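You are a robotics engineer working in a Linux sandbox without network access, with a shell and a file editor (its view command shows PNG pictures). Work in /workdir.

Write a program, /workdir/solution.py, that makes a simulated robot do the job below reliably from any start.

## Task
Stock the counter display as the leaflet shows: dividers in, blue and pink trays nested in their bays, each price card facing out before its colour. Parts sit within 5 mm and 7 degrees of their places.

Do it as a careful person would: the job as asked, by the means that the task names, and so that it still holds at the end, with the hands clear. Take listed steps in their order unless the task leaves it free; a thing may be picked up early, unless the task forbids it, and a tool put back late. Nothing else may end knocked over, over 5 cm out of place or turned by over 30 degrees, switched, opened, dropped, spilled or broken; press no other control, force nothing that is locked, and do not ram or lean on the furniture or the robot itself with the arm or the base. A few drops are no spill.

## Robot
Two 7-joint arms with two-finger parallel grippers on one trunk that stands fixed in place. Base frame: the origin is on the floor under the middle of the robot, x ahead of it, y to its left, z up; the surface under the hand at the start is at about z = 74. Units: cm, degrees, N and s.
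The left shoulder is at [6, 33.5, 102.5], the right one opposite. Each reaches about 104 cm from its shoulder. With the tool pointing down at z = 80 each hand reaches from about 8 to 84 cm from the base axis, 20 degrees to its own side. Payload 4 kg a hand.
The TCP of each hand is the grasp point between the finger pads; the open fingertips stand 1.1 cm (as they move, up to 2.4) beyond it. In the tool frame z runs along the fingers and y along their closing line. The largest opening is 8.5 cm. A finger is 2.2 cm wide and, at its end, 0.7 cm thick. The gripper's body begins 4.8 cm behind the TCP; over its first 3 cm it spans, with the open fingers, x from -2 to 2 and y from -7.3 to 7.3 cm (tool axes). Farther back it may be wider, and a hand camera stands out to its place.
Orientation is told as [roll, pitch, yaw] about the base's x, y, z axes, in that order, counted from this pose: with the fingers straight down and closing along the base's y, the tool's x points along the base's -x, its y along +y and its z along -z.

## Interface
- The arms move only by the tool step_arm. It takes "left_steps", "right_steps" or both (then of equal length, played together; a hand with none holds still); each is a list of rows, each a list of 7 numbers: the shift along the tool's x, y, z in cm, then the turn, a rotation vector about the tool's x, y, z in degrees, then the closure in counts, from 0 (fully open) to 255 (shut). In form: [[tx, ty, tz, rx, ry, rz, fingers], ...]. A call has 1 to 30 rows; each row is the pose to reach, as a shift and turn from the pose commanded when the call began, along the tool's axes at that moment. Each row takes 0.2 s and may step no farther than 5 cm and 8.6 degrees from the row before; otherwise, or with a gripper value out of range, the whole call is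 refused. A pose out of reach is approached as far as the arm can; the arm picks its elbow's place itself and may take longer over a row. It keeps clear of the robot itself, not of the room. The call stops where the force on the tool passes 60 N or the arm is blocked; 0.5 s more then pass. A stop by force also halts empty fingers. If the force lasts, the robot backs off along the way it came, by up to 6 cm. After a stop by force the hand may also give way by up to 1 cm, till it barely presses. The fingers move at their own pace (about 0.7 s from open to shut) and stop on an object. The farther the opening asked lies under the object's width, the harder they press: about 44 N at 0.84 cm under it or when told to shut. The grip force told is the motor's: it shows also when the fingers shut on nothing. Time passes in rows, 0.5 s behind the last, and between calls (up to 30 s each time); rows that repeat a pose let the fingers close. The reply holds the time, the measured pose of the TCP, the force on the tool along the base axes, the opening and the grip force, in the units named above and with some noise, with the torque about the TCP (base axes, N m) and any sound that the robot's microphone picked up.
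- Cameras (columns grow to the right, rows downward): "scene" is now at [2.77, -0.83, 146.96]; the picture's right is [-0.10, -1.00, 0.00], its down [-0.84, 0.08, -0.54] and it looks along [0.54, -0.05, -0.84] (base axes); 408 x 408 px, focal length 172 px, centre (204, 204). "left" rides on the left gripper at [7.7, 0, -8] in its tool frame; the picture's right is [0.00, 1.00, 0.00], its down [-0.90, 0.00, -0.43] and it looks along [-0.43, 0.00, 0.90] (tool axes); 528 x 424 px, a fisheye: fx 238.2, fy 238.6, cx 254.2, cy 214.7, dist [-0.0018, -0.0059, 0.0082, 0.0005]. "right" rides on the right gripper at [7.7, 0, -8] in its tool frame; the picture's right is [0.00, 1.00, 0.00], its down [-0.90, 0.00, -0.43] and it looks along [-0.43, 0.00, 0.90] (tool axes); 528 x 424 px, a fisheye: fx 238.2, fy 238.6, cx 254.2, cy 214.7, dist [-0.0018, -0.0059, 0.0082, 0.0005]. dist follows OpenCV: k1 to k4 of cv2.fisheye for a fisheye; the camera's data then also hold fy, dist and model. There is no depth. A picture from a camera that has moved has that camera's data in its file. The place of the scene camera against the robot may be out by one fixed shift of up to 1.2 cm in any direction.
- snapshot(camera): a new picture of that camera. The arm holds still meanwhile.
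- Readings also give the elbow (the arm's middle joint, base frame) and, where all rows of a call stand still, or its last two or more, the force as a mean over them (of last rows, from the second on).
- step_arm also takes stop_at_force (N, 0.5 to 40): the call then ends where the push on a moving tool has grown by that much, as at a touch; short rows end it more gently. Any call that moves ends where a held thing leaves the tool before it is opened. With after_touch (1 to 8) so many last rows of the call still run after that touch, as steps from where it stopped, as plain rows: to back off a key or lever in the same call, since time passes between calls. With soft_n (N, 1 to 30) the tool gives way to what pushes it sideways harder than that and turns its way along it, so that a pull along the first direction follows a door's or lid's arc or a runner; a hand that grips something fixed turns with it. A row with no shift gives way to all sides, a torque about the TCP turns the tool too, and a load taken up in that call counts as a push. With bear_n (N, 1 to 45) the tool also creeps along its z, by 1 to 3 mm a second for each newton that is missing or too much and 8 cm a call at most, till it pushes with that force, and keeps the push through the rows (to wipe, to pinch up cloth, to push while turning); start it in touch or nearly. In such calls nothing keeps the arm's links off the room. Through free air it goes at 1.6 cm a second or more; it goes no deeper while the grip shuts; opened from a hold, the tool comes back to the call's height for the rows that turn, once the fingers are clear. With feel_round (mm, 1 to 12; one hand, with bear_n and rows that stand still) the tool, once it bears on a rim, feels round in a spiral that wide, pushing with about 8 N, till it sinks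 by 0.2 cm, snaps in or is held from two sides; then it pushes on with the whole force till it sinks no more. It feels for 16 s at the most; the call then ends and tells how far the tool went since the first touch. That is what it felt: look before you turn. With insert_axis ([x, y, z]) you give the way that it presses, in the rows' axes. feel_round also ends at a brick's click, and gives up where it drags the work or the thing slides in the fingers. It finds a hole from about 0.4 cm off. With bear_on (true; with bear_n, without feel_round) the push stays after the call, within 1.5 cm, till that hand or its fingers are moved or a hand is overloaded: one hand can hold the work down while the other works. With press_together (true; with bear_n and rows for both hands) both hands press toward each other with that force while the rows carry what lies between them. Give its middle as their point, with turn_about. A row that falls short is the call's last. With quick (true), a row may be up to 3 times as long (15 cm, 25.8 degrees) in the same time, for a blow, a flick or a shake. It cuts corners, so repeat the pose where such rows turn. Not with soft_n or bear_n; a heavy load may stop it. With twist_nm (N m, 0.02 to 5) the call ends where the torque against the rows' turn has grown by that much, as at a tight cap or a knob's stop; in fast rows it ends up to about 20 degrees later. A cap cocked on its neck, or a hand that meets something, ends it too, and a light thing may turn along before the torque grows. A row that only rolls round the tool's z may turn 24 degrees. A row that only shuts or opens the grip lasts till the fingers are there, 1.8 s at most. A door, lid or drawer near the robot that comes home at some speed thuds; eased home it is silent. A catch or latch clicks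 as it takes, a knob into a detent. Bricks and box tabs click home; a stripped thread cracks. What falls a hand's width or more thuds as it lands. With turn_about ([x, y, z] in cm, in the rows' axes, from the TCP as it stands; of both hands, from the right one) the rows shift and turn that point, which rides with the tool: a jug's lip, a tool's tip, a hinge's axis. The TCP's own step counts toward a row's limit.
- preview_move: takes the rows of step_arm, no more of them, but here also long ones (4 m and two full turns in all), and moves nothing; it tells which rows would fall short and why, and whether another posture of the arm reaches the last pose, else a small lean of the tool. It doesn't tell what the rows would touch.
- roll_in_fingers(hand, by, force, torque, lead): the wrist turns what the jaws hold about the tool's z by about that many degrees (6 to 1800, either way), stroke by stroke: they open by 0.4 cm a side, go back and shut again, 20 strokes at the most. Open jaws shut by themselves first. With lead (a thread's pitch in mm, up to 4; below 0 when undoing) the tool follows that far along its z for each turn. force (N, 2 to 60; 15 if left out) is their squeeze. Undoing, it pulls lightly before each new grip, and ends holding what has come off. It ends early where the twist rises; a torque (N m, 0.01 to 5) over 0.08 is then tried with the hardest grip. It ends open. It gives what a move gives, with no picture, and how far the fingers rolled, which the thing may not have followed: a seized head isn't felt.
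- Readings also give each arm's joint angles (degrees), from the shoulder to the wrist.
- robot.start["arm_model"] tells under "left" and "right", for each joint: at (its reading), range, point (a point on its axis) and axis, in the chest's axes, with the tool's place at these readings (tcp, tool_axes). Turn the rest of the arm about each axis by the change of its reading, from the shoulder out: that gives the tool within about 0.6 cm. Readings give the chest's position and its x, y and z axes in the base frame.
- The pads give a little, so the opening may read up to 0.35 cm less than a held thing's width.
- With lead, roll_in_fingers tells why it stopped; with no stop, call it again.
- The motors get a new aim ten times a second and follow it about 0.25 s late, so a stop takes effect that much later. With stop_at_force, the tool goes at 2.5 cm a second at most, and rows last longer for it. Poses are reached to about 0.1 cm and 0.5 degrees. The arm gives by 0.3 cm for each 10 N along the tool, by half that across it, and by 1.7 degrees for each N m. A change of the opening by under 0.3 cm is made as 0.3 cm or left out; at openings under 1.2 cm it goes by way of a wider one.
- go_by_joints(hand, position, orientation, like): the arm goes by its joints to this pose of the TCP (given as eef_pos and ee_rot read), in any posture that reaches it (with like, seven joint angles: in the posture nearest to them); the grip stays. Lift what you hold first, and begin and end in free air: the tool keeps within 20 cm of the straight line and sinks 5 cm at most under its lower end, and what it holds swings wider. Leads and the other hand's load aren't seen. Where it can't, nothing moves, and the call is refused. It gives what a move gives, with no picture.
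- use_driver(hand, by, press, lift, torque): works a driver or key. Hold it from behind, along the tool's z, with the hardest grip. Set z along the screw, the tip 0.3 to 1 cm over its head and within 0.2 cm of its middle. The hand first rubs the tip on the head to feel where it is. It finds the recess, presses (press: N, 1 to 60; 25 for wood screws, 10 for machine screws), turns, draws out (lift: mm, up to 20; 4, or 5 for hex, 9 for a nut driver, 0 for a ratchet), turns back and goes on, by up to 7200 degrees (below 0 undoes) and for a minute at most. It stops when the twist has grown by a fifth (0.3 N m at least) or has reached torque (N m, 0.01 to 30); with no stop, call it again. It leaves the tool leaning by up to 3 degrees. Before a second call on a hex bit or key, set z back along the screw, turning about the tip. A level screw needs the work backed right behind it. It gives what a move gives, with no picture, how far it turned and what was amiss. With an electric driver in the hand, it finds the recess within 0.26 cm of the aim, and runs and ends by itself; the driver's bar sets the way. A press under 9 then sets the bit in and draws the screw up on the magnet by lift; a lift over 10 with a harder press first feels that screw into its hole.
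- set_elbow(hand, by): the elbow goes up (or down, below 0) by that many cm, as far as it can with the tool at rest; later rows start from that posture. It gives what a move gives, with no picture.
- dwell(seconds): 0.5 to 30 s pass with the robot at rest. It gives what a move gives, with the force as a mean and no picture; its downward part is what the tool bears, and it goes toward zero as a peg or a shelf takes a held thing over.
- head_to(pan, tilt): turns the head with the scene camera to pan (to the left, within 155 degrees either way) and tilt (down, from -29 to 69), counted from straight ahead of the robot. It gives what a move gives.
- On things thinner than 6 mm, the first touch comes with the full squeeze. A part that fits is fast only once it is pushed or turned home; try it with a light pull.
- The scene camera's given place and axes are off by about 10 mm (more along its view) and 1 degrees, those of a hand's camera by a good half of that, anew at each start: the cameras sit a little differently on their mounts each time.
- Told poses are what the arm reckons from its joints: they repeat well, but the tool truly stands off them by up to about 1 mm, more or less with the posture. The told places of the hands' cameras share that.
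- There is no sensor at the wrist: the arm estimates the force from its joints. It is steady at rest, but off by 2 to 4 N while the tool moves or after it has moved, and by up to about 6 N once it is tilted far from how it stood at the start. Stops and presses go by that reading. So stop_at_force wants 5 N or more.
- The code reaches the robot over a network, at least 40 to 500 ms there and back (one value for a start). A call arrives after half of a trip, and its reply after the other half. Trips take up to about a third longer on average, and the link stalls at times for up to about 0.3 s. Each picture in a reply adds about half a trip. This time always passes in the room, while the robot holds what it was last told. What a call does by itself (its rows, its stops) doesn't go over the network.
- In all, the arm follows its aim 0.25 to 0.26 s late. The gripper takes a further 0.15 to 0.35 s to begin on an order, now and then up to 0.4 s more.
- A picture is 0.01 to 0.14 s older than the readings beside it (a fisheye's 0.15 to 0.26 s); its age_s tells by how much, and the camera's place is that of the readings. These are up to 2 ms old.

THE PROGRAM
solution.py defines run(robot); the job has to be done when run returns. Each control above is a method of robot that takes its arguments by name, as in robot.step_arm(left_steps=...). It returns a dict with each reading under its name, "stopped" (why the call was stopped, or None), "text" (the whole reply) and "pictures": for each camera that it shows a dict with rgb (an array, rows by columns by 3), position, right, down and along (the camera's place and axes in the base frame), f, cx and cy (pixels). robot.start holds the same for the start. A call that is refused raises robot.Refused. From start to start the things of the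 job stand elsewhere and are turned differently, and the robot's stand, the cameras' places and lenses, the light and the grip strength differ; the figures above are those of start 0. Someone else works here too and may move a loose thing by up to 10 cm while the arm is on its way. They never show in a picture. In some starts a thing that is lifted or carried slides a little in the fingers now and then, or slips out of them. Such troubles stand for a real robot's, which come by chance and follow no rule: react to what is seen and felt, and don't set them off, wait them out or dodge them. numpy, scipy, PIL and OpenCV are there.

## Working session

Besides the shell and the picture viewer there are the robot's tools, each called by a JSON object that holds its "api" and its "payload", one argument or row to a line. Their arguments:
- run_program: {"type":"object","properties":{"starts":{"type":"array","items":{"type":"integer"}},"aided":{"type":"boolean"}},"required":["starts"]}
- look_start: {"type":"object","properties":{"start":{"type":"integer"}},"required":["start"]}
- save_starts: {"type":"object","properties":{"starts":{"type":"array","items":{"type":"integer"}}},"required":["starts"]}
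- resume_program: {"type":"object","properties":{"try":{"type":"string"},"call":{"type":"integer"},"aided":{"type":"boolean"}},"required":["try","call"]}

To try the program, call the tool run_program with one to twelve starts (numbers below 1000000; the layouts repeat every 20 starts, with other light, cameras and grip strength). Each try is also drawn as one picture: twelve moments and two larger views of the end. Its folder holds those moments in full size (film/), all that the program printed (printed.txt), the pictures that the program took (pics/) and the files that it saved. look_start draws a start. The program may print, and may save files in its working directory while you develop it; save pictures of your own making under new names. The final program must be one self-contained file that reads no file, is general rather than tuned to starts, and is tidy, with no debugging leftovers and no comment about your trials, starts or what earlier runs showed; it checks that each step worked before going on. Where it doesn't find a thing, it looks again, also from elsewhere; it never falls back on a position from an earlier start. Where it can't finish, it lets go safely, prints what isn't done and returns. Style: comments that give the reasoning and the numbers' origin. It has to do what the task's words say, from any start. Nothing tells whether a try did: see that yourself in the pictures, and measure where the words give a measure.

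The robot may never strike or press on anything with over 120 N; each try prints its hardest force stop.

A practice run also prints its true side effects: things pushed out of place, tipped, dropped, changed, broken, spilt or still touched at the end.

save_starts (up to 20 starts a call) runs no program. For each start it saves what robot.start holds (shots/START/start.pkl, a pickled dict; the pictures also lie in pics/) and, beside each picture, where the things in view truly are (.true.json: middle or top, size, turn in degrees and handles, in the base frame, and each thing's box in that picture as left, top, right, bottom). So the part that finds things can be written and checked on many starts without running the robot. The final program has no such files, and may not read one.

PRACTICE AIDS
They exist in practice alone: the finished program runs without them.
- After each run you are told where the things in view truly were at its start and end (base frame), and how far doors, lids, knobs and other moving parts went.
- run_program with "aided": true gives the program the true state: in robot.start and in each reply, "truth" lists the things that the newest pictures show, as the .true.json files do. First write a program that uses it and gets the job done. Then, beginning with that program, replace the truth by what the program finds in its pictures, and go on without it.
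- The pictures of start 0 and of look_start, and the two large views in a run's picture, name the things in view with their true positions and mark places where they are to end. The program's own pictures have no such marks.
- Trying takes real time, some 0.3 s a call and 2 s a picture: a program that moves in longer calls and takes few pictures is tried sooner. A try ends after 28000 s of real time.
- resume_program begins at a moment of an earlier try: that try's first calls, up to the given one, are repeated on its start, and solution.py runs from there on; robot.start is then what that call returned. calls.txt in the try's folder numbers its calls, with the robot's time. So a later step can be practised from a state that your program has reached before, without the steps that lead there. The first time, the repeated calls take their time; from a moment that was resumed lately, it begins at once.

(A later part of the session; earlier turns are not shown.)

```bash
cd /workdir; grep -v "preview\|as much as" runs/012_start1/log.txt | sed -n '/choose (blue tray/,$p' | grep -v "shift True" | cut -c1-190 | head -90
```

```text
165   266  choose (blue tray[73.68 12.98 73.98  0.03 -0.07  7.38], left, 7, place[0.  6.4 2.2], 5.47)
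169   276    refit blue tray[73.62 12.92 73.98  0.06 -0.06  7.43] 1 share 0.97 true-est [-0.02  0.08  0.07] yaw -83.0 tilt 0
176   288    held: slide [-0.08  0.    0.07 -1.55 -0.05  0.18] display [ 0.05 -0.05  0.    0.03] share 0.68 105 true-est [-0.07 -0.02  0.12] yaw -90.0 tilt 2
178   291    held: slide [ 0.15  0.   -0.09 -0.28 -0.5  -0.24] display [-0.    0.    0.01 -0.02] share 0.79 121 true-est [-0.01  0.01  0.07] yaw -90.0 tilt 1
183   302    refit blue tray[58.08 -5.53 76.11 -0.43 -0.4  -0.93] 1 share 0.69 true-est [-0.07 -0.08  0.14] yaw -91.0 tilt 0
183   302  filled [0.17 1.04]
186   302  choose (pink tray[50.   15.48 73.97 -0.09 -0.05  7.65], left, 7, place[ 0.  -6.4  2.2], 5.35)
189   306    refit pink tray[49.94 15.36 73.97 -0.02 -0.05  7.69] 1 share 0.97 true-est [0.06 0.04 0.08] yaw -82.0 tilt 0
196   320    held: slide [ 0.1  -0.01 -0.06 -1.86 -0.71 -0.22] display [ 0.05 -0.02  0.04 -0.03] share 0.74 114 true-est [0.05 0.1  0.01] yaw -90.0 tilt 2
198   322    held: slide [ 0.03  0.   -0.08 -0.43  0.37 -0.25] display [-0.01  0.05 -0.03  0.01] share 0.76 117 true-est [ 0.1   0.14 -0.  ] yaw -91.0 tilt 1
203   333    refit pink tray[ 58.14 -18.27  76.15  -0.15  -0.16  -0.71] 1 share 0.82 true-est [-0.04 -0.04  0.1 ] yaw -91.0 tilt 0
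203   333  filled [0.19 0.66]
208   333  choose (blue tray[49.54 31.2  73.97  0.01  0.06 13.8 ], left, 21, place[0.  6.4 2.8], 5.60)
214   344    refit blue tray[49.54 31.23 73.98 -0.05  0.09 13.79] 1 share 1.00 true-est [-0.04 -0.04  0.07] yaw 104.0 tilt 0
230   366    held: slide [-0.02  0.02 -0.54 -1.9  -0.15  0.34] display [-0.05 -0.03  0.    0.02] share 0.77 115 true-est [-0.   -0.04  0.12] yaw -90.0 tilt 2
232   368    held: slide [ 0.17 -0.02 -0.1  -0.43 -0.52 -0.37] display [ 0.01  0.03 -0.02  0.01] share 0.75 114 true-est [-0.04  0.02  0.04] yaw -90.0 tilt 1
232   368  carry_out RAISED Trouble('the blue tray does not go into its place')
232   368  free_hand
240   388  review [49.59 31.27 73.96]
258   398    refit blue tray[49.55 31.18 73.97  0.   -0.01 13.45] 2 share 1.00 true-est [-0.05  0.02  0.08] yaw 103.0 tilt 0
263   407  choose (blue tray[49.55 31.18 73.97  0.   -0.01 13.45], right, 0, place[0.  6.4 2.8], 5.75)
267   417    refit blue tray[49.44 31.29 73.98  0.01 -0.01 13.45] 1 share 0.99 true-est [ 0.06 -0.09  0.07] yaw 103.0 tilt 0
274   429    held: slide [ 0.03 -0.01 -0.13  2.   -0.38  0.11] display [-0.06  0.07  0.02  0.01] share 0.82 122 true-est [ 0.16 -0.05 -0.02] yaw 90.0 tilt 2
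276   432    held: slide [-0.01 -0.02 -0.13  0.27  0.44  0.04] display [ 0.03 -0.02 -0.01  0.01] share 0.89 132 true-est [ 0.15 -0.15 -0.04] yaw 90.0 tilt 0
281   441    refit blue tray[58.33 -5.57 76.71  0.36 -0.01 -0.55] 1 share 0.72 true-est [-0.03 -0.02  0.14] yaw 89.0 tilt 0
281   441  filled [0.38 0.62]
286   448  choose (pink tray[ 76.58  30.02  73.97  -0.03   0.12 149.8 ], left, 21, place[ 0.  -6.4  2.8], 7.11)
289   453    refit pink tray[ 76.54  30.01  73.98  -0.06   0.01 149.8 ] 1 share 1.00 true-est [ 0.07 -0.01  0.07] yaw 60.0 tilt 0
296   468    held: slide [ 0.02 -0.01  0.04 -1.94 -0.77  0.05] display [ 0.09 -0.05 -0.01 -0.09] share 0.72 112 true-est [-0.05  0.09  0.07] yaw 90.0 tilt 2
298   471    held: slide [ 0.09 -0.01 -0.09 -0.21 -0.13 -0.48] display [ 0.02 -0.01  0.01 -0.  ] share 0.72 112 true-est [0.03 0.14 0.04] yaw 90.0 tilt 0
303   481    refit pink tray[ 58.23 -18.22  76.73  -0.16   0.45 179.23] 1 share 0.80 true-est [-0.03  0.01  0.12] yaw 89.0 tilt 0
303   481  filled [0.29 0.71]
309   494  choose (blue tray[ 63.92 -34.71  74.    -0.18   0.15 178.01], right, 44, place[-20.  18.   0.], 15.55)
313   501    refit blue tray[ 63.9  -34.71  73.99   0.01   0.18 178.02] 1 share 0.90 true-est [-0.    0.01  0.06] yaw -92.0 tilt 0
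320   517    held: slide [-0.04 -0.04  0.19  1.37  0.57 -0.43] display [-0.    0.03 -0.01 -0.02] share 0.88 121 true-est [-0.12 -0.07  0.14] yaw -180.0 tilt 3
322   520    held: slide [ 0.02 -0.   -0.12  0.34 -0.13  0.01] display [-0.   -0.01  0.01 -0.02] share 0.89 121 true-est [-0.03 -0.04  0.07] yaw 180.0 tilt 2
327   531    refit blue tray[38.02  6.04 74.02 -0.02 -0.2  89.86] 1 share 1.00 true-est [ 0.09 -0.04  0.03] yaw 180.0 tilt 0
327   531  filled [0.11 0.16]
341   538    not workable left [38.02  6.04] 7
347   538    not workable right [38.02  6.04] 0
357   538    not workable left [38.02  6.04] 9
363   538    not workable left [38.02  6.04] 23
369   538    not workable left [38.02  6.04] 21
372   538  choose (blue tray[38.02  6.04 74.02 -0.02 -0.2  89.86], right, 2, place[0.  6.4 3.4], 6.51)
376   559    refit blue tray[38.04  6.   74.01 -0.02 -0.12 89.78] 1 share 0.99 true-est [0.06 0.   0.04] yaw 180.0 tilt 0
384   574    held: slide [ 0.06 -0.01 -0.16  2.04 -0.34 -0.28] display [-0.11  0.04 -0.    0.06] share 0.69 107 true-est [ 0.06 -0.05 -0.07] yaw 90.0 tilt 2
386   576    held: slide [ 0.09  0.02 -0.19  0.43  0.31  0.15] display [-0.    0.01  0.03 -0.02] share 0.69 107 true-est [ 0.23 -0.19 -0.1 ] yaw 90.0 tilt 0
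391   586    refit blue tray[58.37 -5.67 77.37  0.36  0.07  0.4 ] 1 share 0.80 true-est [ 0.03 -0.02 -0.02] yaw 90.0 tilt 0
391   586  filled [0.43 0.63]
401   586    not workable right [ 45.7  -37.46] 16
411   586    not workable right [ 45.7  -37.46] 14
419   586    not workable right [ 45.7  -37.46] 18
431   586    not workable right [ 45.7  -37.46] 13
443   586    not workable right [ 45.7  -37.46] 11
449   586    not workable right [ 45.7  -37.46] 22
463   606    not workable left [ 45.7  -37.46] 8
469   606    not workable right [ 45.7  -37.46] 23
475   606    not workable right [ 45.7  -37.46] 21
487   606    not workable left [ 45.7  -37.46] 10
493   606    not workable right [ 45.7  -37.46] 24
496   606  choose (pink tray[ 45.7  -37.46  73.99  -0.19   0.    11.48], right, 5, place[ 0.  -6.4  3.4], 9.69)
499   620    refit pink tray[ 45.63 -37.47  73.99  -0.16  -0.03  11.52] 1 share 0.99 true-est [ 0.07 -0.04  0.06] yaw -78.0 tilt 0
506   632    held: slide [-0.24 -0.02  0.53  0.97  0.06  0.61] display [-0.01 -0.03 -0.09  0.09] share 0.91 96 true-est [-0.22 -0.06  0.36] yaw -90.0 tilt 3
508   634    held: slide [-0.03 -0.01 -0.01  0.21  0.31  0.17] display [ 0.03  0.01 -0.01  0.01] share 0.88 93 true-est [-0.23 -0.05  0.38] yaw -90.0 tilt 2
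513   645    refit pink tray[ 58.16 -18.15  77.32   0.12   0.13  -0.74] 1 share 0.85 true-est [ 0.03 -0.05  0.03] yaw -91.0 tilt 0
513   645  filled [0.29 0.75]
525   645    not workable right [ 38.23 -54.71] 14
537   645    not workable right [ 38.23 -54.71] 16
549   645    not workable right [ 38.23 -54.71] 18
555   645    not workable right [ 38.23 -54.71] 35
567   645    not workable right [ 38.23 -54.71] 20
573   645    not workable right [ 38.23 -54.71] 21
585   645    not workable right [ 38.23 -54.71] 15
590   667  choose (blue tray[ 38.23 -54.71  73.98  -0.03  -0.05  86.69], left, 23, place[0.  6.4 4. ], 7.65)
594   676    refit blue tray[ 38.28 -54.66  73.99  -0.13  -0.09  86.87] 1 share 0.99 true-est [ 0.03 -0.04  0.06] yaw 177.0 tilt 0
601   690    held: slide [-0.08  0.    0.   -1.67  0.04  0.68] display [ 0.05 -0.05  0.05 -0.06] share 0.62 98 true-est [ 0.05 -0.08  0.02] yaw -90.0 tilt 2
603   692    held: slide [ 0.01 -0.04  0.08 -0.19 -0.17  0.03] display [-0.03 -0.01  0.02 -0.06] share 0.63 102 true-est [-0.01 -0.1   0.01] yaw -90.0 tilt 0
608   703    refit blue tray[  58.03   -5.46   78.35   -2.64    1.85 -178.65] 1 share 0.64 true-est [ 0.31 -0.2  -0.4 ] yaw -89.0 tilt 0
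608   703  filled [0.35 2.54]
613   709  choose (blue card[ 65.19 -48.39  74.78   0.01  -0.07  21.75], right, 0, place[-10.06   6.4    0.6 ], 4.64)
616   714    refit blue card[ 65.22 -48.38  74.78  -0.02   0.06  21.75] 1 share 0.94 true-est [-0.03 -0.02  0.02] yaw -68.0 tilt 0
627   738    held: slide [ 0.03  0.02  0.05  0.11  0.37 -0.05] display [-0.02  0.03  0.02  0.06] share 0.77 172 true-est [-0.07 -0.05 -0.07] yaw -90.0 tilt 0
630   741    held: slide [ 0.02 -0.01 -0.15 -0.14 -0.16  0.01] display [ 0.   -0.01  0.03 -0.03] share 0.85 186 true-est [-0.02  0.06 -0.06] yaw -90.0 tilt 1
636   750    refit blue card[47.95 -5.52 74.82 -0.66  0.37 -0.25] 2 share 0.68 true-est [ 0.04 -0.   -0.22] yaw -90.0 tilt 0
636   750  filled [0.18 0.78]
642   760  choose (pink card[ 60.51 -50.28  74.77   0.01   0.09  21.76], right, 0, place[-10.06  -6.4    0.6 ], 4.34)
645   766    refit pink card[ 60.55 -50.26  74.78  -0.05   0.36  21.54] 1 share 0.95 true-est [0.03 0.06 0.02] yaw -68.0 tilt 0
656   788    held: slide [ 0.04  0.01 -0.15  0.2  -0.07 -0.04] display [ 0.03  0.05 -0.02 -0.01] share 0.82 168 true-est [-0.03  0.02 -0.04] yaw -90.0 tilt 0
659   792    held: slide [ 0.09  0.01 -0.1  -0.17 -0.61  0.  ] display [ 0.01  0.01  0.02 -0.06] share 0.85 184 true-est [-0.   -0.03 -0.21] yaw -90.0 tilt 0
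665   802    refit pink card[ 48.01 -18.42  74.41  -0.3   -0.35  -0.55] 2 share 0.70 true-est [0.01 0.11 0.19] yaw -90.0 tilt 0
```

```bash
cd /workdir && f() { grep -v "as much as" runs/$1/log.txt | grep -B$2 -A$3 "RAISED" | grep -v "^--" | cut -c1-$4; }; grep -v "preview\|not workable" runs/012_start2/log.txt | grep -v "as much as" | grep -B5 -A2 "carry_out RAISED" | cut -c1-200; grep '!!' runs/012_start2/log.txt | grep -v "as much" | sed 's/time:.*chest axes//' | cut -c1-420
```

```text
213   255  filled [0.09 1.31]
242   261  choose (divider[34.07  1.92 74.    0.07  0.09 88.43], left, 25, place[0.  0.  2.2], 5.27)
245   269    refit divider[34.11  1.9  74.    0.11  0.13 88.44] 1 share 0.95 true-est [-0.02 -0.   -0.  ] yaw -92.0 tilt 0
249   277    shift True off [ 0.01  0.    0.01  0.   -0.   -0.  ] z 7.01 F [-1.1 -2.2 -0.6] open 0.29 j [ 107.8    1.4   43.  -137.3]
256   289    held: slide [-0.04 -0.01 -0.04 -0.22  0.11 -0.12] display [ 0.05  0.03 -0.07  0.04] share 0.33 75 true-est [-0.    0.01 -0.04] yaw -180.0 tilt 0
256   289  carry_out RAISED Trouble('the divider is not seen in the fingers')
256   289  free_hand
257   292    shift True off [ 0.    0.01  0.    0.   -0.    0.1 ] z 7.05 F [-1.6 -0.8 -0.3] open 0.29 j [ 91.4  19.9  53.5 -53.9]
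--
310   363    refit divider[48.08  2.94 76.22 -0.22 -0.27 -0.05] 2 share 0.80 true-est [ 0.03  0.05 -0.02] yaw -180.0 tilt 0
310   363  filled [0.08 0.34]
318   372  choose (divider[34.1   1.93 74.   -0.12 -0.11 88.03], left, 35, place[ 0.  12.8  2.2], 5.31)
321   378    refit divider[34.07  1.98 74.01 -0.01  0.01 88.03] 1 share 0.90 true-est [ 0.03  0.02 -0.01] yaw -92.0 tilt 0
325   386    shift True off [ 0.   -0.02  0.06  0.1  -0.    0.  ] z 7.06 F [-1.4 -1.2 -1.1] open 0.29 j [102.2  61.   73.7 168.3]
337   386  carry_out RAISED NoWay('no clear way for the left hand')
337   386  free_hand
338   389    shift True off [ 0.  0.  0. -0.  0.  0.] z 7.06 F [-1.5 -1.1 -1.1] open 0.29 j [102.2  61.   73.7 168.3]
--
441   547    refit blue tray[33.46 45.86 73.96  0.03  0.    1.43] 1 share 0.95 true-est [-0.06 -0.06  0.09] yaw 92.0 tilt 0
445   556    shift True off [-0.01  0.01  0.05  0.   -0.1   0.  ] z 7.05 F [-2.2 -1.7 -2.6] open 0.4 j [ 89.3   7.3  75.8 -80.6]
449   564    held: slide [-0.14 -0.03 -0.93 -2.18 -0.11  0.13] display [ 0.03 -0.02  0.06  0.08] share 0.57 84 true-est [-0.1  -0.04  0.06] yaw -90.0 tilt 2
450   566    shift True off [-0.01 -0.01  0.03 -0.05 -0.11 -0.04] z 8.69 F [-1.1 -2.2  0.4] open 0.36 j [129.8  83.4  39.4 -37.7]
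451   566    held: slide [ 0.17  0.   -0.15 -0.41 -0.39 -0.3 ] display [-0.01  0.02  0.01 -0.05] share 0.72 108 true-est [-0.07  0.06 -0.  ] yaw -90.0 tilt 1
451   566  carry_out RAISED Trouble('the blue tray does not go into its place')
451   566  free_hand
452   568    shift True off [ 0.    0.01  0.01  0.1  -0.   -0.  ] z 8.77 F [-0.9 -2.   0.4] open 0.36 j [129.8  83.3  39.4 -37.7]
--
537   696    shift True off [-0.03  0.   -0.    0.03 -0.08 -0.21] z 4.96 F [0.9 1.3 0.7] open 0.4 j [102.8  27.   27.9   1.8]
540   700    refit blue tray[  48.22    9.28   77.34    0.05    0.64 -179.48] 1 share 0.74 true-est [0.08 0.03 0.01] yaw -89.0 tilt 0
540   700  filled [0.29 0.76]
545   707  choose (pink tray[59.64 52.34 73.99  0.03 -0.02 23.75], left, 11, place[ 0.  -6.4  3.4], 6.30)
548   711    refit pink tray[59.63 52.48 73.99 -0.12 -0.19 23.83] 1 share 0.90 true-est [-0.02 -0.08  0.06] yaw -66.0 tilt 0
551   717  carry_out RAISED Trouble('the fingers missed the pink tray')
551   717  free_hand
553   721  review [59.63 52.48 73.99]
--
610   809    refit blue tray[48.42  9.3  77.83 -0.34 -0.25 -0.05] 1 share 0.65 true-est [-0.11 -0.01  0.12] yaw -90.0 tilt 0
610   809  filled [0.43 0.43]
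615   814  choose (blue card[ 66.13 -34.32  74.81   0.25  -0.36  22.67], right, 0, place[-10.06   6.4    0.6 ], 4.67)
618   820    refit blue card[ 66.18 -34.35  74.81   0.3   -0.63  22.78] 1 share 0.93 true-est [-0.06  0.07 -0.01] yaw -67.0 tilt 0
622   828    shift True off [-0.05  0.    0.   -0.    0.    0.  ] z 7.00 F [0.6 0.4 1. ] open 0.16 j [68.6 51.3 77.1 85. ]
634   828  carry_out RAISED NoWay('no clear way for the right hand')
634   828  free_hand
635   831    shift True off [-0.   -0.   -0.01  0.    0.   -0.  ] z 6.99 F [0.6 0.5 1.1] open 0.16 j [68.6 51.3 77.1 85. ]
1060  1312    !! stopped in row 18 (right hand): the arm was blocked; the commanded pose is now the measure [] : [[1.0, 0.0, -0.0001], [0.0, 1.0, -0.0002], [0.0001, 0.0002, 1.0]] | head pan, tilt: [0.5, 55.9] | stops so far: 1 | stopped in row 18 (right hand): the arm was blocked; the commanded pose is now the measured one
```

```bash
cd /workdir && ls && wc -l src/*.py && cat build.sh && cat src/a_geometry.py src/b_vision.py
```

```text
__pycache__
a.txt
b.txt
build.sh
dev.py
fit1.pkl
fit2.pkl
m.sh
mock.py
mont.py
off.py
old
pics
runs
shots
solution.py
src
start0
t10.py
t11.py
t12.py
t13.py
t14.py
t15.py
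t16.py
t17.py
t18.py
t19.py
t20.py
t5.py
t6.py
t7.py
t8.py
t9.py
tail_dev.py
tail_survey.py
truth.py
v
   63 src/a_geometry.py
  227 src/b_vision.py
   81 src/c_models.py
   72 src/d_search.py
  166 src/e_arm.py
   95 src/f_room.py
   85 src/g_parts.py
  187 src/h_survey.py
  113 src/i_plan.py
  159 src/j_job.py
   20 src/z_run.py
 1268 total
#!/bin/bash
# usage: build.sh [dev]  -> solution.py (dev appends the logging tail)
cd /workdir; cat src/[a-z]_*.py ${1:+tail_dev.py} > solution.py; python3 -m py_compile solution.py
import itertools

import cv2
import numpy as np
from numpy.lib.stride_tricks import sliding_window_view
from scipy.ndimage import gaussian_filter1d
from scipy.spatial import ConvexHull
from scipy.spatial.transform import Rotation

inv = np.linalg.inv
norm = np.linalg.norm


# ---------------------------------------------------------------- poses (4 x 4 matrices; cm and degrees)

def pose(xyz=(0, 0, 0), turn=(0, 0, 0)):
    """The pose with this origin and this rotation vector."""
    T = np.eye(4)
    T[:3, :3] = Rotation.from_rotvec(np.asarray(turn, float), degrees=True).as_matrix()
    T[:3, 3] = xyz
    return T


def flat(x, y, z, yaw=0.0):
    return pose((x, y, z), (0, 0, yaw))


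def shifted(T, by):
    """T moved along the base's axes."""
    return pose(by) @ T


def raised(T, height):
    return shifted(T, (0, 0, height))


def six(T):
    """Shift and rotation vector of a pose."""
    return np.r_[T[:3, 3], Rotation.from_matrix(T[:3, :3]).as_rotvec(degrees=True)]


def apply(T, points):
    return np.asarray(points, float) @ T[:3, :3].T + T[:3, 3]


def carried(poses, points):
    """The points at each of the poses (poses x points x 3)."""
    return np.einsum("nij,mj->nmi", poses[:, :3, :3], points) + poses[:, None, :3, 3]


def heading(T):
    return np.degrees(np.arctan2(T[1, 0], T[0, 0]))


def wrap(angle, period=360.0):
    return (angle + period / 2) % period - period / 2


def unit(v):
    return v / (norm(v, axis=-1, keepdims=True) + 1e-12)


DOWN = np.diag([-1.0, 1.0, -1.0, 1.0])      # the tool's axes at orientation [0, 0, 0]


# ---------------------------------------------------------------- models and their fit to pictures

# Colours of level faces in the pictures, averaged over different lights.
TINTS = {"table": (98, 82, 70), "grey": (152, 150, 145), "blue": (116, 160, 177), "pink": (202, 138, 150),
         "green": (70, 110, 82), "wood": (135, 105, 76)}
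UNKNOWN = (np.nan,) * 3      # colour of solids that only hide things


class Solid:
    """A convex, evenly coloured piece of a model."""

    def __init__(self, corners, colour):
        self.corners, self.colour = np.array(corners, float), np.array(colour, float)
        planes = ConvexHull(self.corners).equations
        self.planes = planes[np.unique(planes.round(5) + 0.0, axis=0, return_index=True)[1]]
        self.centre = self.corners.mean(0)
        self.radius = norm(self.corners - self.centre, axis=1).max()

    def edges(self):
        on = abs(self.corners @ self.planes[:, :3].T + self.planes[:, 3]) < 1e-4
        return [self.corners[[i, j]] for i, j in itertools.combinations(range(len(on)), 2) if (on[i] & on[j]).sum() > 1]


def box(xs, ys, zs, colour):
    return Solid(list(itertools.product(xs, ys, zs)), colour)


def edge_samples(solids, spacing):
    """Points spaced along the solids' edges, and the edges' directions there."""
    samples = {}
    for a, b in (edge for solid in solids for edge in solid.edges()):
        count = int(norm(b - a) / spacing + 0.5)
        for k in range(count):
            point = a + (b - a) * (k + 0.5) / count
            samples[tuple(point.round(2))] = (point, unit(b - a))
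    return np.array(list(samples.values())).transpose(1, 0, 2)


class Shape:
    """Solids for matching with pictures, and coarser hulls for keeping clear of things."""

    def __init__(self, solids, spacing, hulls=None):
        self.solids, self.hulls = solids, hulls or solids
        self.points, self.tangents = edge_samples(solids, spacing)
        self.outline = np.vstack([edge_samples(self.hulls, 2.0)[0], *(hull.corners for hull in self.hulls)])


class Body:
    """A shape at a pose."""

    def __init__(self, shape, T, name=""):
        self.shape, self.T, self.name = shape, T, name


def cast(bodies, origin, rays):
    """Distance to the first solid along each ray and its colour there. Upright faces get about 60 % of the light."""
    depth = np.full(len(rays), np.inf)
    colour = np.full((len(rays), 3), TINTS["table"], float)
    for body in bodies:
        start, local = apply(inv(body.T), origin), rays @ body.T[:3, :3]
        for solid in body.shape.solids:
            to = solid.centre - start
            near = np.flatnonzero((to @ to - (local @ to) ** 2 < solid.radius ** 2) & (local @ to > -solid.radius))
            slope = local[near] @ solid.planes[:, :3].T + 1e-12
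            t = -(solid.planes[:, :3] @ start + solid.planes[:, 3]) / slope
            entering = np.where(slope < 0, t, -np.inf)
            enter = entering.max(1)
            hit = (enter < np.where(slope > 0, t, np.inf).min(1)) & (enter > 0) & (enter < depth[near])
            up = solid.planes[:, :3] @ body.T[2, :3]
            depth[near[hit]] = enter[hit]
            colour[near[hit]] = np.outer(0.6 + 0.4 * up[entering[hit].argmax(1)], solid.colour)
    return depth, colour


class View:
    """A picture with its camera. `hiding` holds the bodies of the robot that are in its way."""

    def __init__(self, picture, arm=None):
        self.rgb = picture["rgb"].astype(np.float32)
        self.focal = np.array([picture["f"], picture.get("fy", picture["f"])])
        self.centre = np.array([picture["cx"], picture["cy"]])
        self.lens = picture.get("dist")
        self.told = pose(picture["position"])
        axes = np.array([picture["right"], picture["down"], picture["along"]]).T
        self.told[:3, :3] = Rotation.from_matrix(axes).as_matrix()
        self.arm, self.hiding, self.tints = arm, [], None
        self.T = self.told @ arm.mount if arm else self.told

    def bent(self, angle):
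        return angle * np.polyval([*self.lens[::-1], 1], angle ** 2)

    def project(self, points):
        p = apply(inv(self.T), points)
        off = norm(p[..., :2], axis=-1, keepdims=True) + 1e-12
        angle = np.minimum(np.arctan2(off, p[..., 2:]), 1.4)
        return self.centre + self.focal * p[..., :2] / off * (np.tan(angle) if self.lens is None else self.bent(angle))

    def rays(self, pixels):
        p = (pixels - self.centre) / self.focal
        off = norm(p, axis=-1, keepdims=True) + 1e-12
        angle = np.arctan(off) if self.lens is None else off * off / self.bent(off)
        return np.concatenate([np.sin(angle) * p / off, np.cos(angle)], -1) @ self.T[:3, :3].T

    def shows(self, pixels, margin=3):
        """Which pixels lie in the picture; a fisheye's image circle is 250 px in radius."""
        inside = ((pixels > margin) & (pixels < np.array(self.rgb.shape[1::-1]) - 1 - margin)).all(-1)
        return inside if self.lens is None else inside & (norm(pixels - self.centre, axis=-1) < 246 - margin)


def sample(image, pixels):
    pixels = pixels.astype(np.float32)
    return cv2.remap(image, pixels[..., 0], pixels[..., 1], cv2.INTER_LINEAR, borderMode=cv2.BORDER_REPLICATE)


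class Matches:
    """For each edge point of a body that a view should show: how well the picture fits at each shift across the edge.

    The colours across the edge are predicted by casting rays at the models, so close parallel edges (a plate is
    3 px thick) are matched as one pattern. Slopes of colour are compared, which makes the light's level irrelevant.
    """

    def __init__(self, view, body, scene, reach):
        self.view, self.body = view, body
        scene, eye = [body, *(other for other in scene if other is not body), *view.hiding], view.T[:3, 3]
        points, tangents = apply(body.T, body.shape.points), body.shape.tangents @ body.T[:3, :3].T
        pixels = view.project(points)
        along = (view.project(points + 0.01 * tangents) - pixels) / 0.01
        distance = norm(points - eye, axis=1)
        keep = view.shows(pixels, 6) & (norm(along, axis=1) * distance > 0.3 * view.focal[0])
        keep[keep] = cast(scene, eye, unit(points[keep] - eye))[0] > distance[keep] - 0.05
        self.index = np.flatnonzero(keep)
        points, pixels, along = points[keep], pixels[keep], unit(along[keep])
        across = along[:, ::-1] * [1, -1]

        pitch = 0.5 if reach <= 5 else 1.0                          # px between the samples of a profile
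        offsets = (np.arange(-11, 11) + 0.5) * pitch
        rays = view.rays(pixels[:, None] + offsets[:, None] * across[:, None]).reshape(-1, 3)
        model = cast(scene, eye, rays)[1].reshape(len(points), len(offsets), 3)
        keep = norm(np.diff(model, axis=1)[:, 10], axis=1) > 12     # an edge needs contrast, and known colours
        keep &= np.isfinite(model).all((1, 2))
        self.index, self.points = self.index[keep], points[keep]
        pixels, along, across, model = pixels[keep], along[keep], across[keep], model[keep]

        extra = int(reach / pitch)
        self.shifts = np.arange(-extra, extra + 1) * pitch
        self.score = np.zeros((len(pixels), len(self.shifts)))
        self.gradient = np.stack([((view.project(self.points + 0.01 * axis) - pixels) * across).sum(1) / 0.01
                                  for axis in np.eye(3)], 1)        # px across the edge for each cm
        if not len(pixels):
            return
        offsets = (np.arange(-11 - extra, 11 + extra) + 0.5) * pitch
        line = pixels[:, None] + offsets[:, None] * across[:, None]
        seen = np.mean([sample(view.rgb, line + k * along[:, None]) for k in (-2, -1, 0, 1, 2)], axis=0)
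        seen = gaussian_filter1d(np.diff(seen, axis=1), 1.0 if pitch < 1 else 1.5, axis=1)
        model = gaussian_filter1d(np.diff(model, axis=1), 2.0, axis=1, mode="constant")
        window = np.exp(-0.5 * (np.arange(-10, 11) / 4.5) ** 2)
        seen = sliding_window_view(seen, 21, axis=1)
        model_power = np.einsum("nwc,w->n", model ** 2, window)[:, None]
        seen_power = np.einsum("nscw,w->ns", seen ** 2, window)
        floor = 0.02 * model_power + 4.0                            # keeps grain and faint texture from scoring
        self.score = np.einsum("nscw,nwc,w->ns", seen, model, window) / np.sqrt(model_power * (seen_power + floor))

    def nearest(self, expected, spread):
        """Shift and score of the best peak near the expected shifts."""
        left, middle, right = self.score[:, :-2], self.score[:, 1:-1], self.score[:, 2:]
        peak = (middle >= left) & (middle > right) & (middle > 0.5)
        shifts = self.shifts[1:-1] + (self.shifts[1] - self.shifts[0]) * np.where(
            peak, 0.5 * (right - left) / (2 * middle - left - right + 1e-9), 0)
        merit = peak * middle * np.exp(-0.5 * ((shifts - expected[:, None]) / spread) ** 2)
        best = np.arange(len(merit)), merit.argmax(1)
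        return shifts[best], (peak * middle)[best]

    def agreeing(self):
        """Which of the edge points the picture shows where the model has them."""
        shift, score = self.nearest(np.zeros(len(self.score)), 1.5)
        return (abs(shift) < 1.2) & (score > 0.55)


class Free:
    """Six unknowns of a fit: bodies or views shift and turn together by them, each in a frame of its own.

    sigma (3 x cm, 3 x degrees) says how far that is likely to be.
    """

    def __init__(self, sigma, things, frames=None):
        self.sigma, self.things = np.array(sigma, float), things
        self.frames = frames or [thing.T for thing in things]
        self.value = np.zeros(6)

    def slopes(self, matches):
        for thing, frame in zip(self.things, self.frames):
            if thing is matches.view or thing is matches.body:
                lever = np.cross(matches.points - frame[:3, 3], matches.gradient)
                slopes = np.hstack([matches.gradient @ frame[:3, :3], np.radians(lever @ frame[:3, :3])])
                return slopes if thing is matches.body else -slopes
        return np.zeros((len(matches.points), 6))

    def step(self, by):
        self.value = self.value + by
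        for thing, frame in zip(self.things, self.frames):
            thing.T = frame @ pose(by[:3], by[3:]) @ inv(frame) @ thing.T


def fit(views, bodies, scene, unknowns, reaches=(10, 4, 3)):
    """Moves the unknowns till the bodies' edges lie on those in the pictures; each round searches `reach` px."""
    stiffness = np.concatenate([free.sigma for free in unknowns]) ** -2.0
    for reach in reaches:
        matches = [Matches(view, body, [*bodies, *(b for b in scene if b not in bodies)], reach)
                   for view in views for body in bodies]
        slopes = [np.hstack([free.slopes(m) for free in unknowns]) for m in matches]
        J, so_far = np.vstack(slopes), np.concatenate([free.value for free in unknowns])
        change = np.zeros(len(so_far))
        for spread in np.geomspace(reach, reach / 4, 6):
            shift, score = np.hstack([m.nearest(s @ change, spread) for m, s in zip(matches, slopes)])
            weight = 2.0 * score ** 4 / (1 + (2 * (shift - J @ change) / spread) ** 2) ** 2 / max(1.0, spread) ** 2
            normal = J.T @ (weight[:, None] * J) + np.diag(stiffness)
            change = np.linalg.solve(normal, J.T @ (weight * shift) - stiffness * so_far)
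        for free, by in zip(unknowns, change.reshape(-1, 6)):
            free.step(by)


def agreement(views, body, scene):
    """The share of the body's visible edge points that the pictures confirm, and their number."""
    found = np.concatenate([Matches(view, body, scene, 3).agreeing() for view in views])
    return found.sum() / max(len(found), 8), int(found.sum())
```

```bash
cd /workdir && cat src/c_models.py src/d_search.py
```

```text
# ---------------------------------------------------------------- the things (sizes measured in close-up pictures)

DECK, RAIL = 2.2, 3.4       # heights of the display's deck and of its slotted rails
SLOTS = (-12.8, 0.0, 12.8)
BAYS = {"blue": 6.4, "pink": -6.4}      # the leaflet has blue on the left, as seen from the front
CHANNEL_X, CHANNEL_FLOOR, CHANNEL_TOP = -10.06, 0.6, 2.76       # where the cards stand
NEST = 0.6                  # rise from one nested tray to the next


def display_shape():
    """Origin under the middle of the deck, x toward the header."""
    wall, rail, channel = (165, 163, 158), (105, 105, 108), (75, 75, 78)
    width = (-14.5, 14.5)
    header = box((9.6, 9.85), width, (0, 10), wall)
    solids = [box((-9.6, 9.6), width, (0, DECK), TINTS["grey"]), box((-9.85, -9.6), width, (0, RAIL), wall), header,
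              box((9.58, 9.6), (-14.3, 14.3), (7.1, 9.9), TINTS["green"])]
    ends = [-14.5, *(y + side * 0.35 for y in SLOTS for side in (-1, 1)), 14.5]
    solids += [box(xs, ys, (DECK, RAIL), rail) for xs in ((-9.6, -8.5), (8.5, 9.6)) for ys in zip(ends[::2], ends[1::2])]
    for y in BAYS.values():
        solids.append(box((-10.45, -9.85), (y - 2.5, y + 2.5), (0.2, 1.03), channel))
        for side in (-1, 1):
            solids += [box((-10.3, -9.85), (y + side * 3.13, y + side * 3.31), (0.2, CHANNEL_TOP), channel),
                       box((-10.45, -10.3), (y + side * 2.5, y + side * 3.31), (0.2, CHANNEL_TOP), channel)]
    return Shape(solids, 0.6, [box((-10.45, 9.85), width, (0, RAIL), wall), header])


def divider_shape():
    """Origin under the middle of the foot, x along the plate."""
    outline = (9.45, 0), (9.45, 4), (9.15, 4.7), (8.45, 5)
    plate = Solid([(side * x, y, z) for side in (-1, 1) for y in (-0.15, 0.15) for x, z in outline], (205, 203, 198))
    return Shape([plate, box((-7.5, 7.5), (-0.9, 0.9), (0, 0.2), (170, 168, 162))], 0.45)


def tray_shape(tint):
    """Origin under the middle of the floor, x along the tray. The walls slope by 28 degrees up to a bead."""
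    colour = np.array(TINTS[tint])
    solids = [box((-5.8, 5.8), (-3.36, 3.36), (0, 0.15), colour)]
    ring = [(1, 1), (-1, 1), (-1, -1), (1, -1)]
    for pair in zip(ring, ring[1:] + ring[:1]):
        solids += [Solid([(sx * (x - d), sy * (y - d), z) for sx, sy in pair for d in (0, 0.2)
                          for x, y, z in ((5.8, 3.36, 0), (7.7, 5.2, 3.6))], colour),
                   Solid([(sx * (7.75 - d), sy * (5.25 - d), z) for sx, sy in pair for d in (0, 0.3) for z in (3.4, 3.7)],
                         1.1 * colour)]
    outline = (5.8, 3.36, 0), (7.8, 5.3, 3.4), (7.8, 5.3, 3.7)
    return Shape(solids, 0.6, [Solid([(sx * x, sy * y, z) for sx, sy in ring for x, y, z in outline], colour)])


def card_shape(tint):
    """Origin in the middle of the lower edge; the printed face looks along -x and is white below a coloured band."""
    body = box((-0.08, 0.08), (-2.85, 2.85), (0, 4.6), 1.1 * np.array(TINTS[tint]))
    return Shape([body, box((-0.09, -0.08), (-2.85, 2.85), (0, 3.24), (235, 235, 232))], 0.25, [body])


def block_shape():
    """The wooden stand of the cards, with two slots across x."""
    wood, width = TINTS["wood"], (-3.75, 3.75)
    ribs = [box((x + side * 0.16, x + side * 1.35), width, (0.8, 2), wood) for x in (-2.5, 2.5) for side in (-1, 1)]
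    return Shape([box((-3.85, 3.85), width, (0, 0.8), wood), *ribs], 0.5, [box((-3.85, 3.85), width, (0, 2), wood)])


DISPLAY, BLOCK = display_shape(), block_shape()
LEAFLET = Shape([Solid([(x + d, y, z) for d in (0, 0.3) for y in (-21, 21) for x, z in ((-4, 0), (9.7, 26.4))],
                       (190, 186, 175))], 1.0)      # an A3 board that leans back by 28 degrees
CARTON = Shape([box((-7.5, 7.5), (-15, 9.5), (0, 13), UNKNOWN)], 3.0)       # oversize: it is only placed by its colour
# The display stands in the middle of a table in a corner of the room; the arms keep inside its right and back edges.
TABLE_FRONT = -27.0
WALLS = Shape([box((-90, 60), (-99, -68), (0, 99), UNKNOWN), box((43, 60), (-99, 99), (0, 99), UNKNOWN)], 50.0)


def gripper_shape(opening):
    """What the gripper hides from its own camera, in the tool frame. The tips draw back as the fingers open."""
    inner, tip = opening / 2, np.interp(opening, (0, 4, 8.5), (2.5, 2.3, 1.3))
    solids = [box((-3.8, 3.8), (-3.8, 3.8), (-9, -6.0), UNKNOWN)]
    for side in (-1, 1):
        pad = [(inner - 0.1, tip), (inner + 0.9, tip), (inner + 1.5, tip - 0.7), (inner + 1.5, tip - 4), (inner - 0.1, tip - 4)]
        links = [(inner, tip - 3.9), (inner + 3.1, tip - 4.1), (7.0, -6.8), (1, -8), (0.5 * inner, tip - 6.5)]
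        solids += [Solid([(x, side * y, z) for x in (-half, half) for y, z in outline], UNKNOWN)
                   for outline, half in ((pad, 1.2), (links, 1.5))]
    return Shape(solids, 3.0)


# ---------------------------------------------------------------- finding things by their colour

CELL = 0.4      # cm per cell of the maps of the table
TABLE_AREA = ((12, 108), (-80, 72))


def chroma(rgb):
    rgb = np.asarray(rgb, np.float32) + 2
    return np.log(rgb[..., [0, 2]] / rgb[..., [1]])


def tint_shares(view):
    """For each tint, how much each pixel has of it; and which pixels count (not the robot's own hand)."""
    pixels = np.stack(np.meshgrid(*(np.arange(0, n, 4) + 1.5 for n in view.rgb.shape[1::-1])), -1)
    rays = view.rays(pixels.reshape(-1, 2))
    free = view.shows(pixels) & np.isinf(cast(view.hiding, view.T[:3, 3], rays)[0]).reshape(pixels.shape[:2])
    colours = chroma(cv2.GaussianBlur(view.rgb, (0, 0), 0.7))
    # The table is the commonest colour near its usual brown, which tells the colour cast of this picture.
    below = sample(colours, pixels)[free & (rays[:, 2] < -0.5).reshape(free.shape)]
    brown = chroma(TINTS["table"])
    for _ in range(6):
        weight = np.exp(-0.5 * ((below - brown) ** 2).sum(1) / 0.05 ** 2) + 1e-9
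        brown = weight @ below / weight.sum()
    colours += chroma(TINTS["table"]) - brown
    nearness = {name: np.exp(-norm(colours - chroma(tint), axis=-1) / 0.03) for name, tint in TINTS.items()}
    total = sum(nearness.values())
    nearness["any"] = total - nearness["table"]
    free = cv2.resize(free.astype(np.float32), view.rgb.shape[1::-1])
    return {name: (free * near / total).astype(np.float32) for name, near in nearness.items()}, free


def tint_map(views, tint, points):
    """How surely each point lies in a thing of this tint: all views that show the point must show the tint there."""
    share, count = np.zeros(points.shape[:2]), np.zeros(points.shape[:2])
    for view in views:
        view.tints = view.tints or tint_shares(view)
        pixels = view.project(points)
        weight = view.shows(pixels) * unit(view.T[:3, 3] - points)[..., 2] ** 2     # steep views are seldom blocked
        share += weight * sample(view.tints[0][tint], pixels)
        count += weight * sample(view.tints[1], pixels)
    return ((share / (count + 0.05)) ** 3).astype(np.float32)


def candidates(views, patches, table, yaws, area=TABLE_AREA, sides=((1, 0), (0, -1), (0, 1), (-1, 0))):
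    """Level poses, best first, at which the patches show their tints and the strips beside them do not.

    A patch is a level rectangle about the thing's origin: (tint, height, half length in x, half length in y).
    """
    xs, ys = (np.arange(*span, CELL) for span in area)
    maps = [tint_map(views, tint, np.stack(np.meshgrid(xs, ys, table + height, indexing="ij"), -1)[:, :, 0])
            for tint, height, *_ in patches]
    best, best_yaw = np.full((len(xs), len(ys)), -1.0), np.zeros((len(xs), len(ys)))
    for yaw in yaws:
        score = 0
        for tints, (_, _, *halves) in zip(maps, patches):
            size = int((norm(halves) + 2.5) / CELL)
            local = np.stack(np.mgrid[-size:size + 1, -size:size + 1], -1) * CELL @ flat(0, 0, 0, yaw)[:2, :2]

            def mean(middle, extent):
                kernel = np.clip(0.5 + (extent - abs(local - middle)).min(-1) / CELL, 0, 1)
                return cv2.filter2D(tints, -1, kernel / kernel.sum(), borderType=cv2.BORDER_REPLICATE)

            strips = [mean(np.multiply(side, np.add(halves, 1.1)), np.where(side, 0.5, halves)) for side in sides]
            score += mean(0, np.array(halves)) - 0.5 * (np.max(strips, 0) + np.mean(strips, 0))
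        best_yaw[score > best] = yaw
        best = np.maximum(best, score)
    best = (best / len(patches)).astype(np.float32)
    peaks = np.argwhere((best == cv2.dilate(best, np.ones((9, 9)))) & (best > 0.08))
    peaks = peaks[np.argsort(-best[tuple(peaks.T)])]
    return [(best[i, j], flat(xs[i], ys[j], table, best_yaw[i, j])) for i, j in peaks]
```

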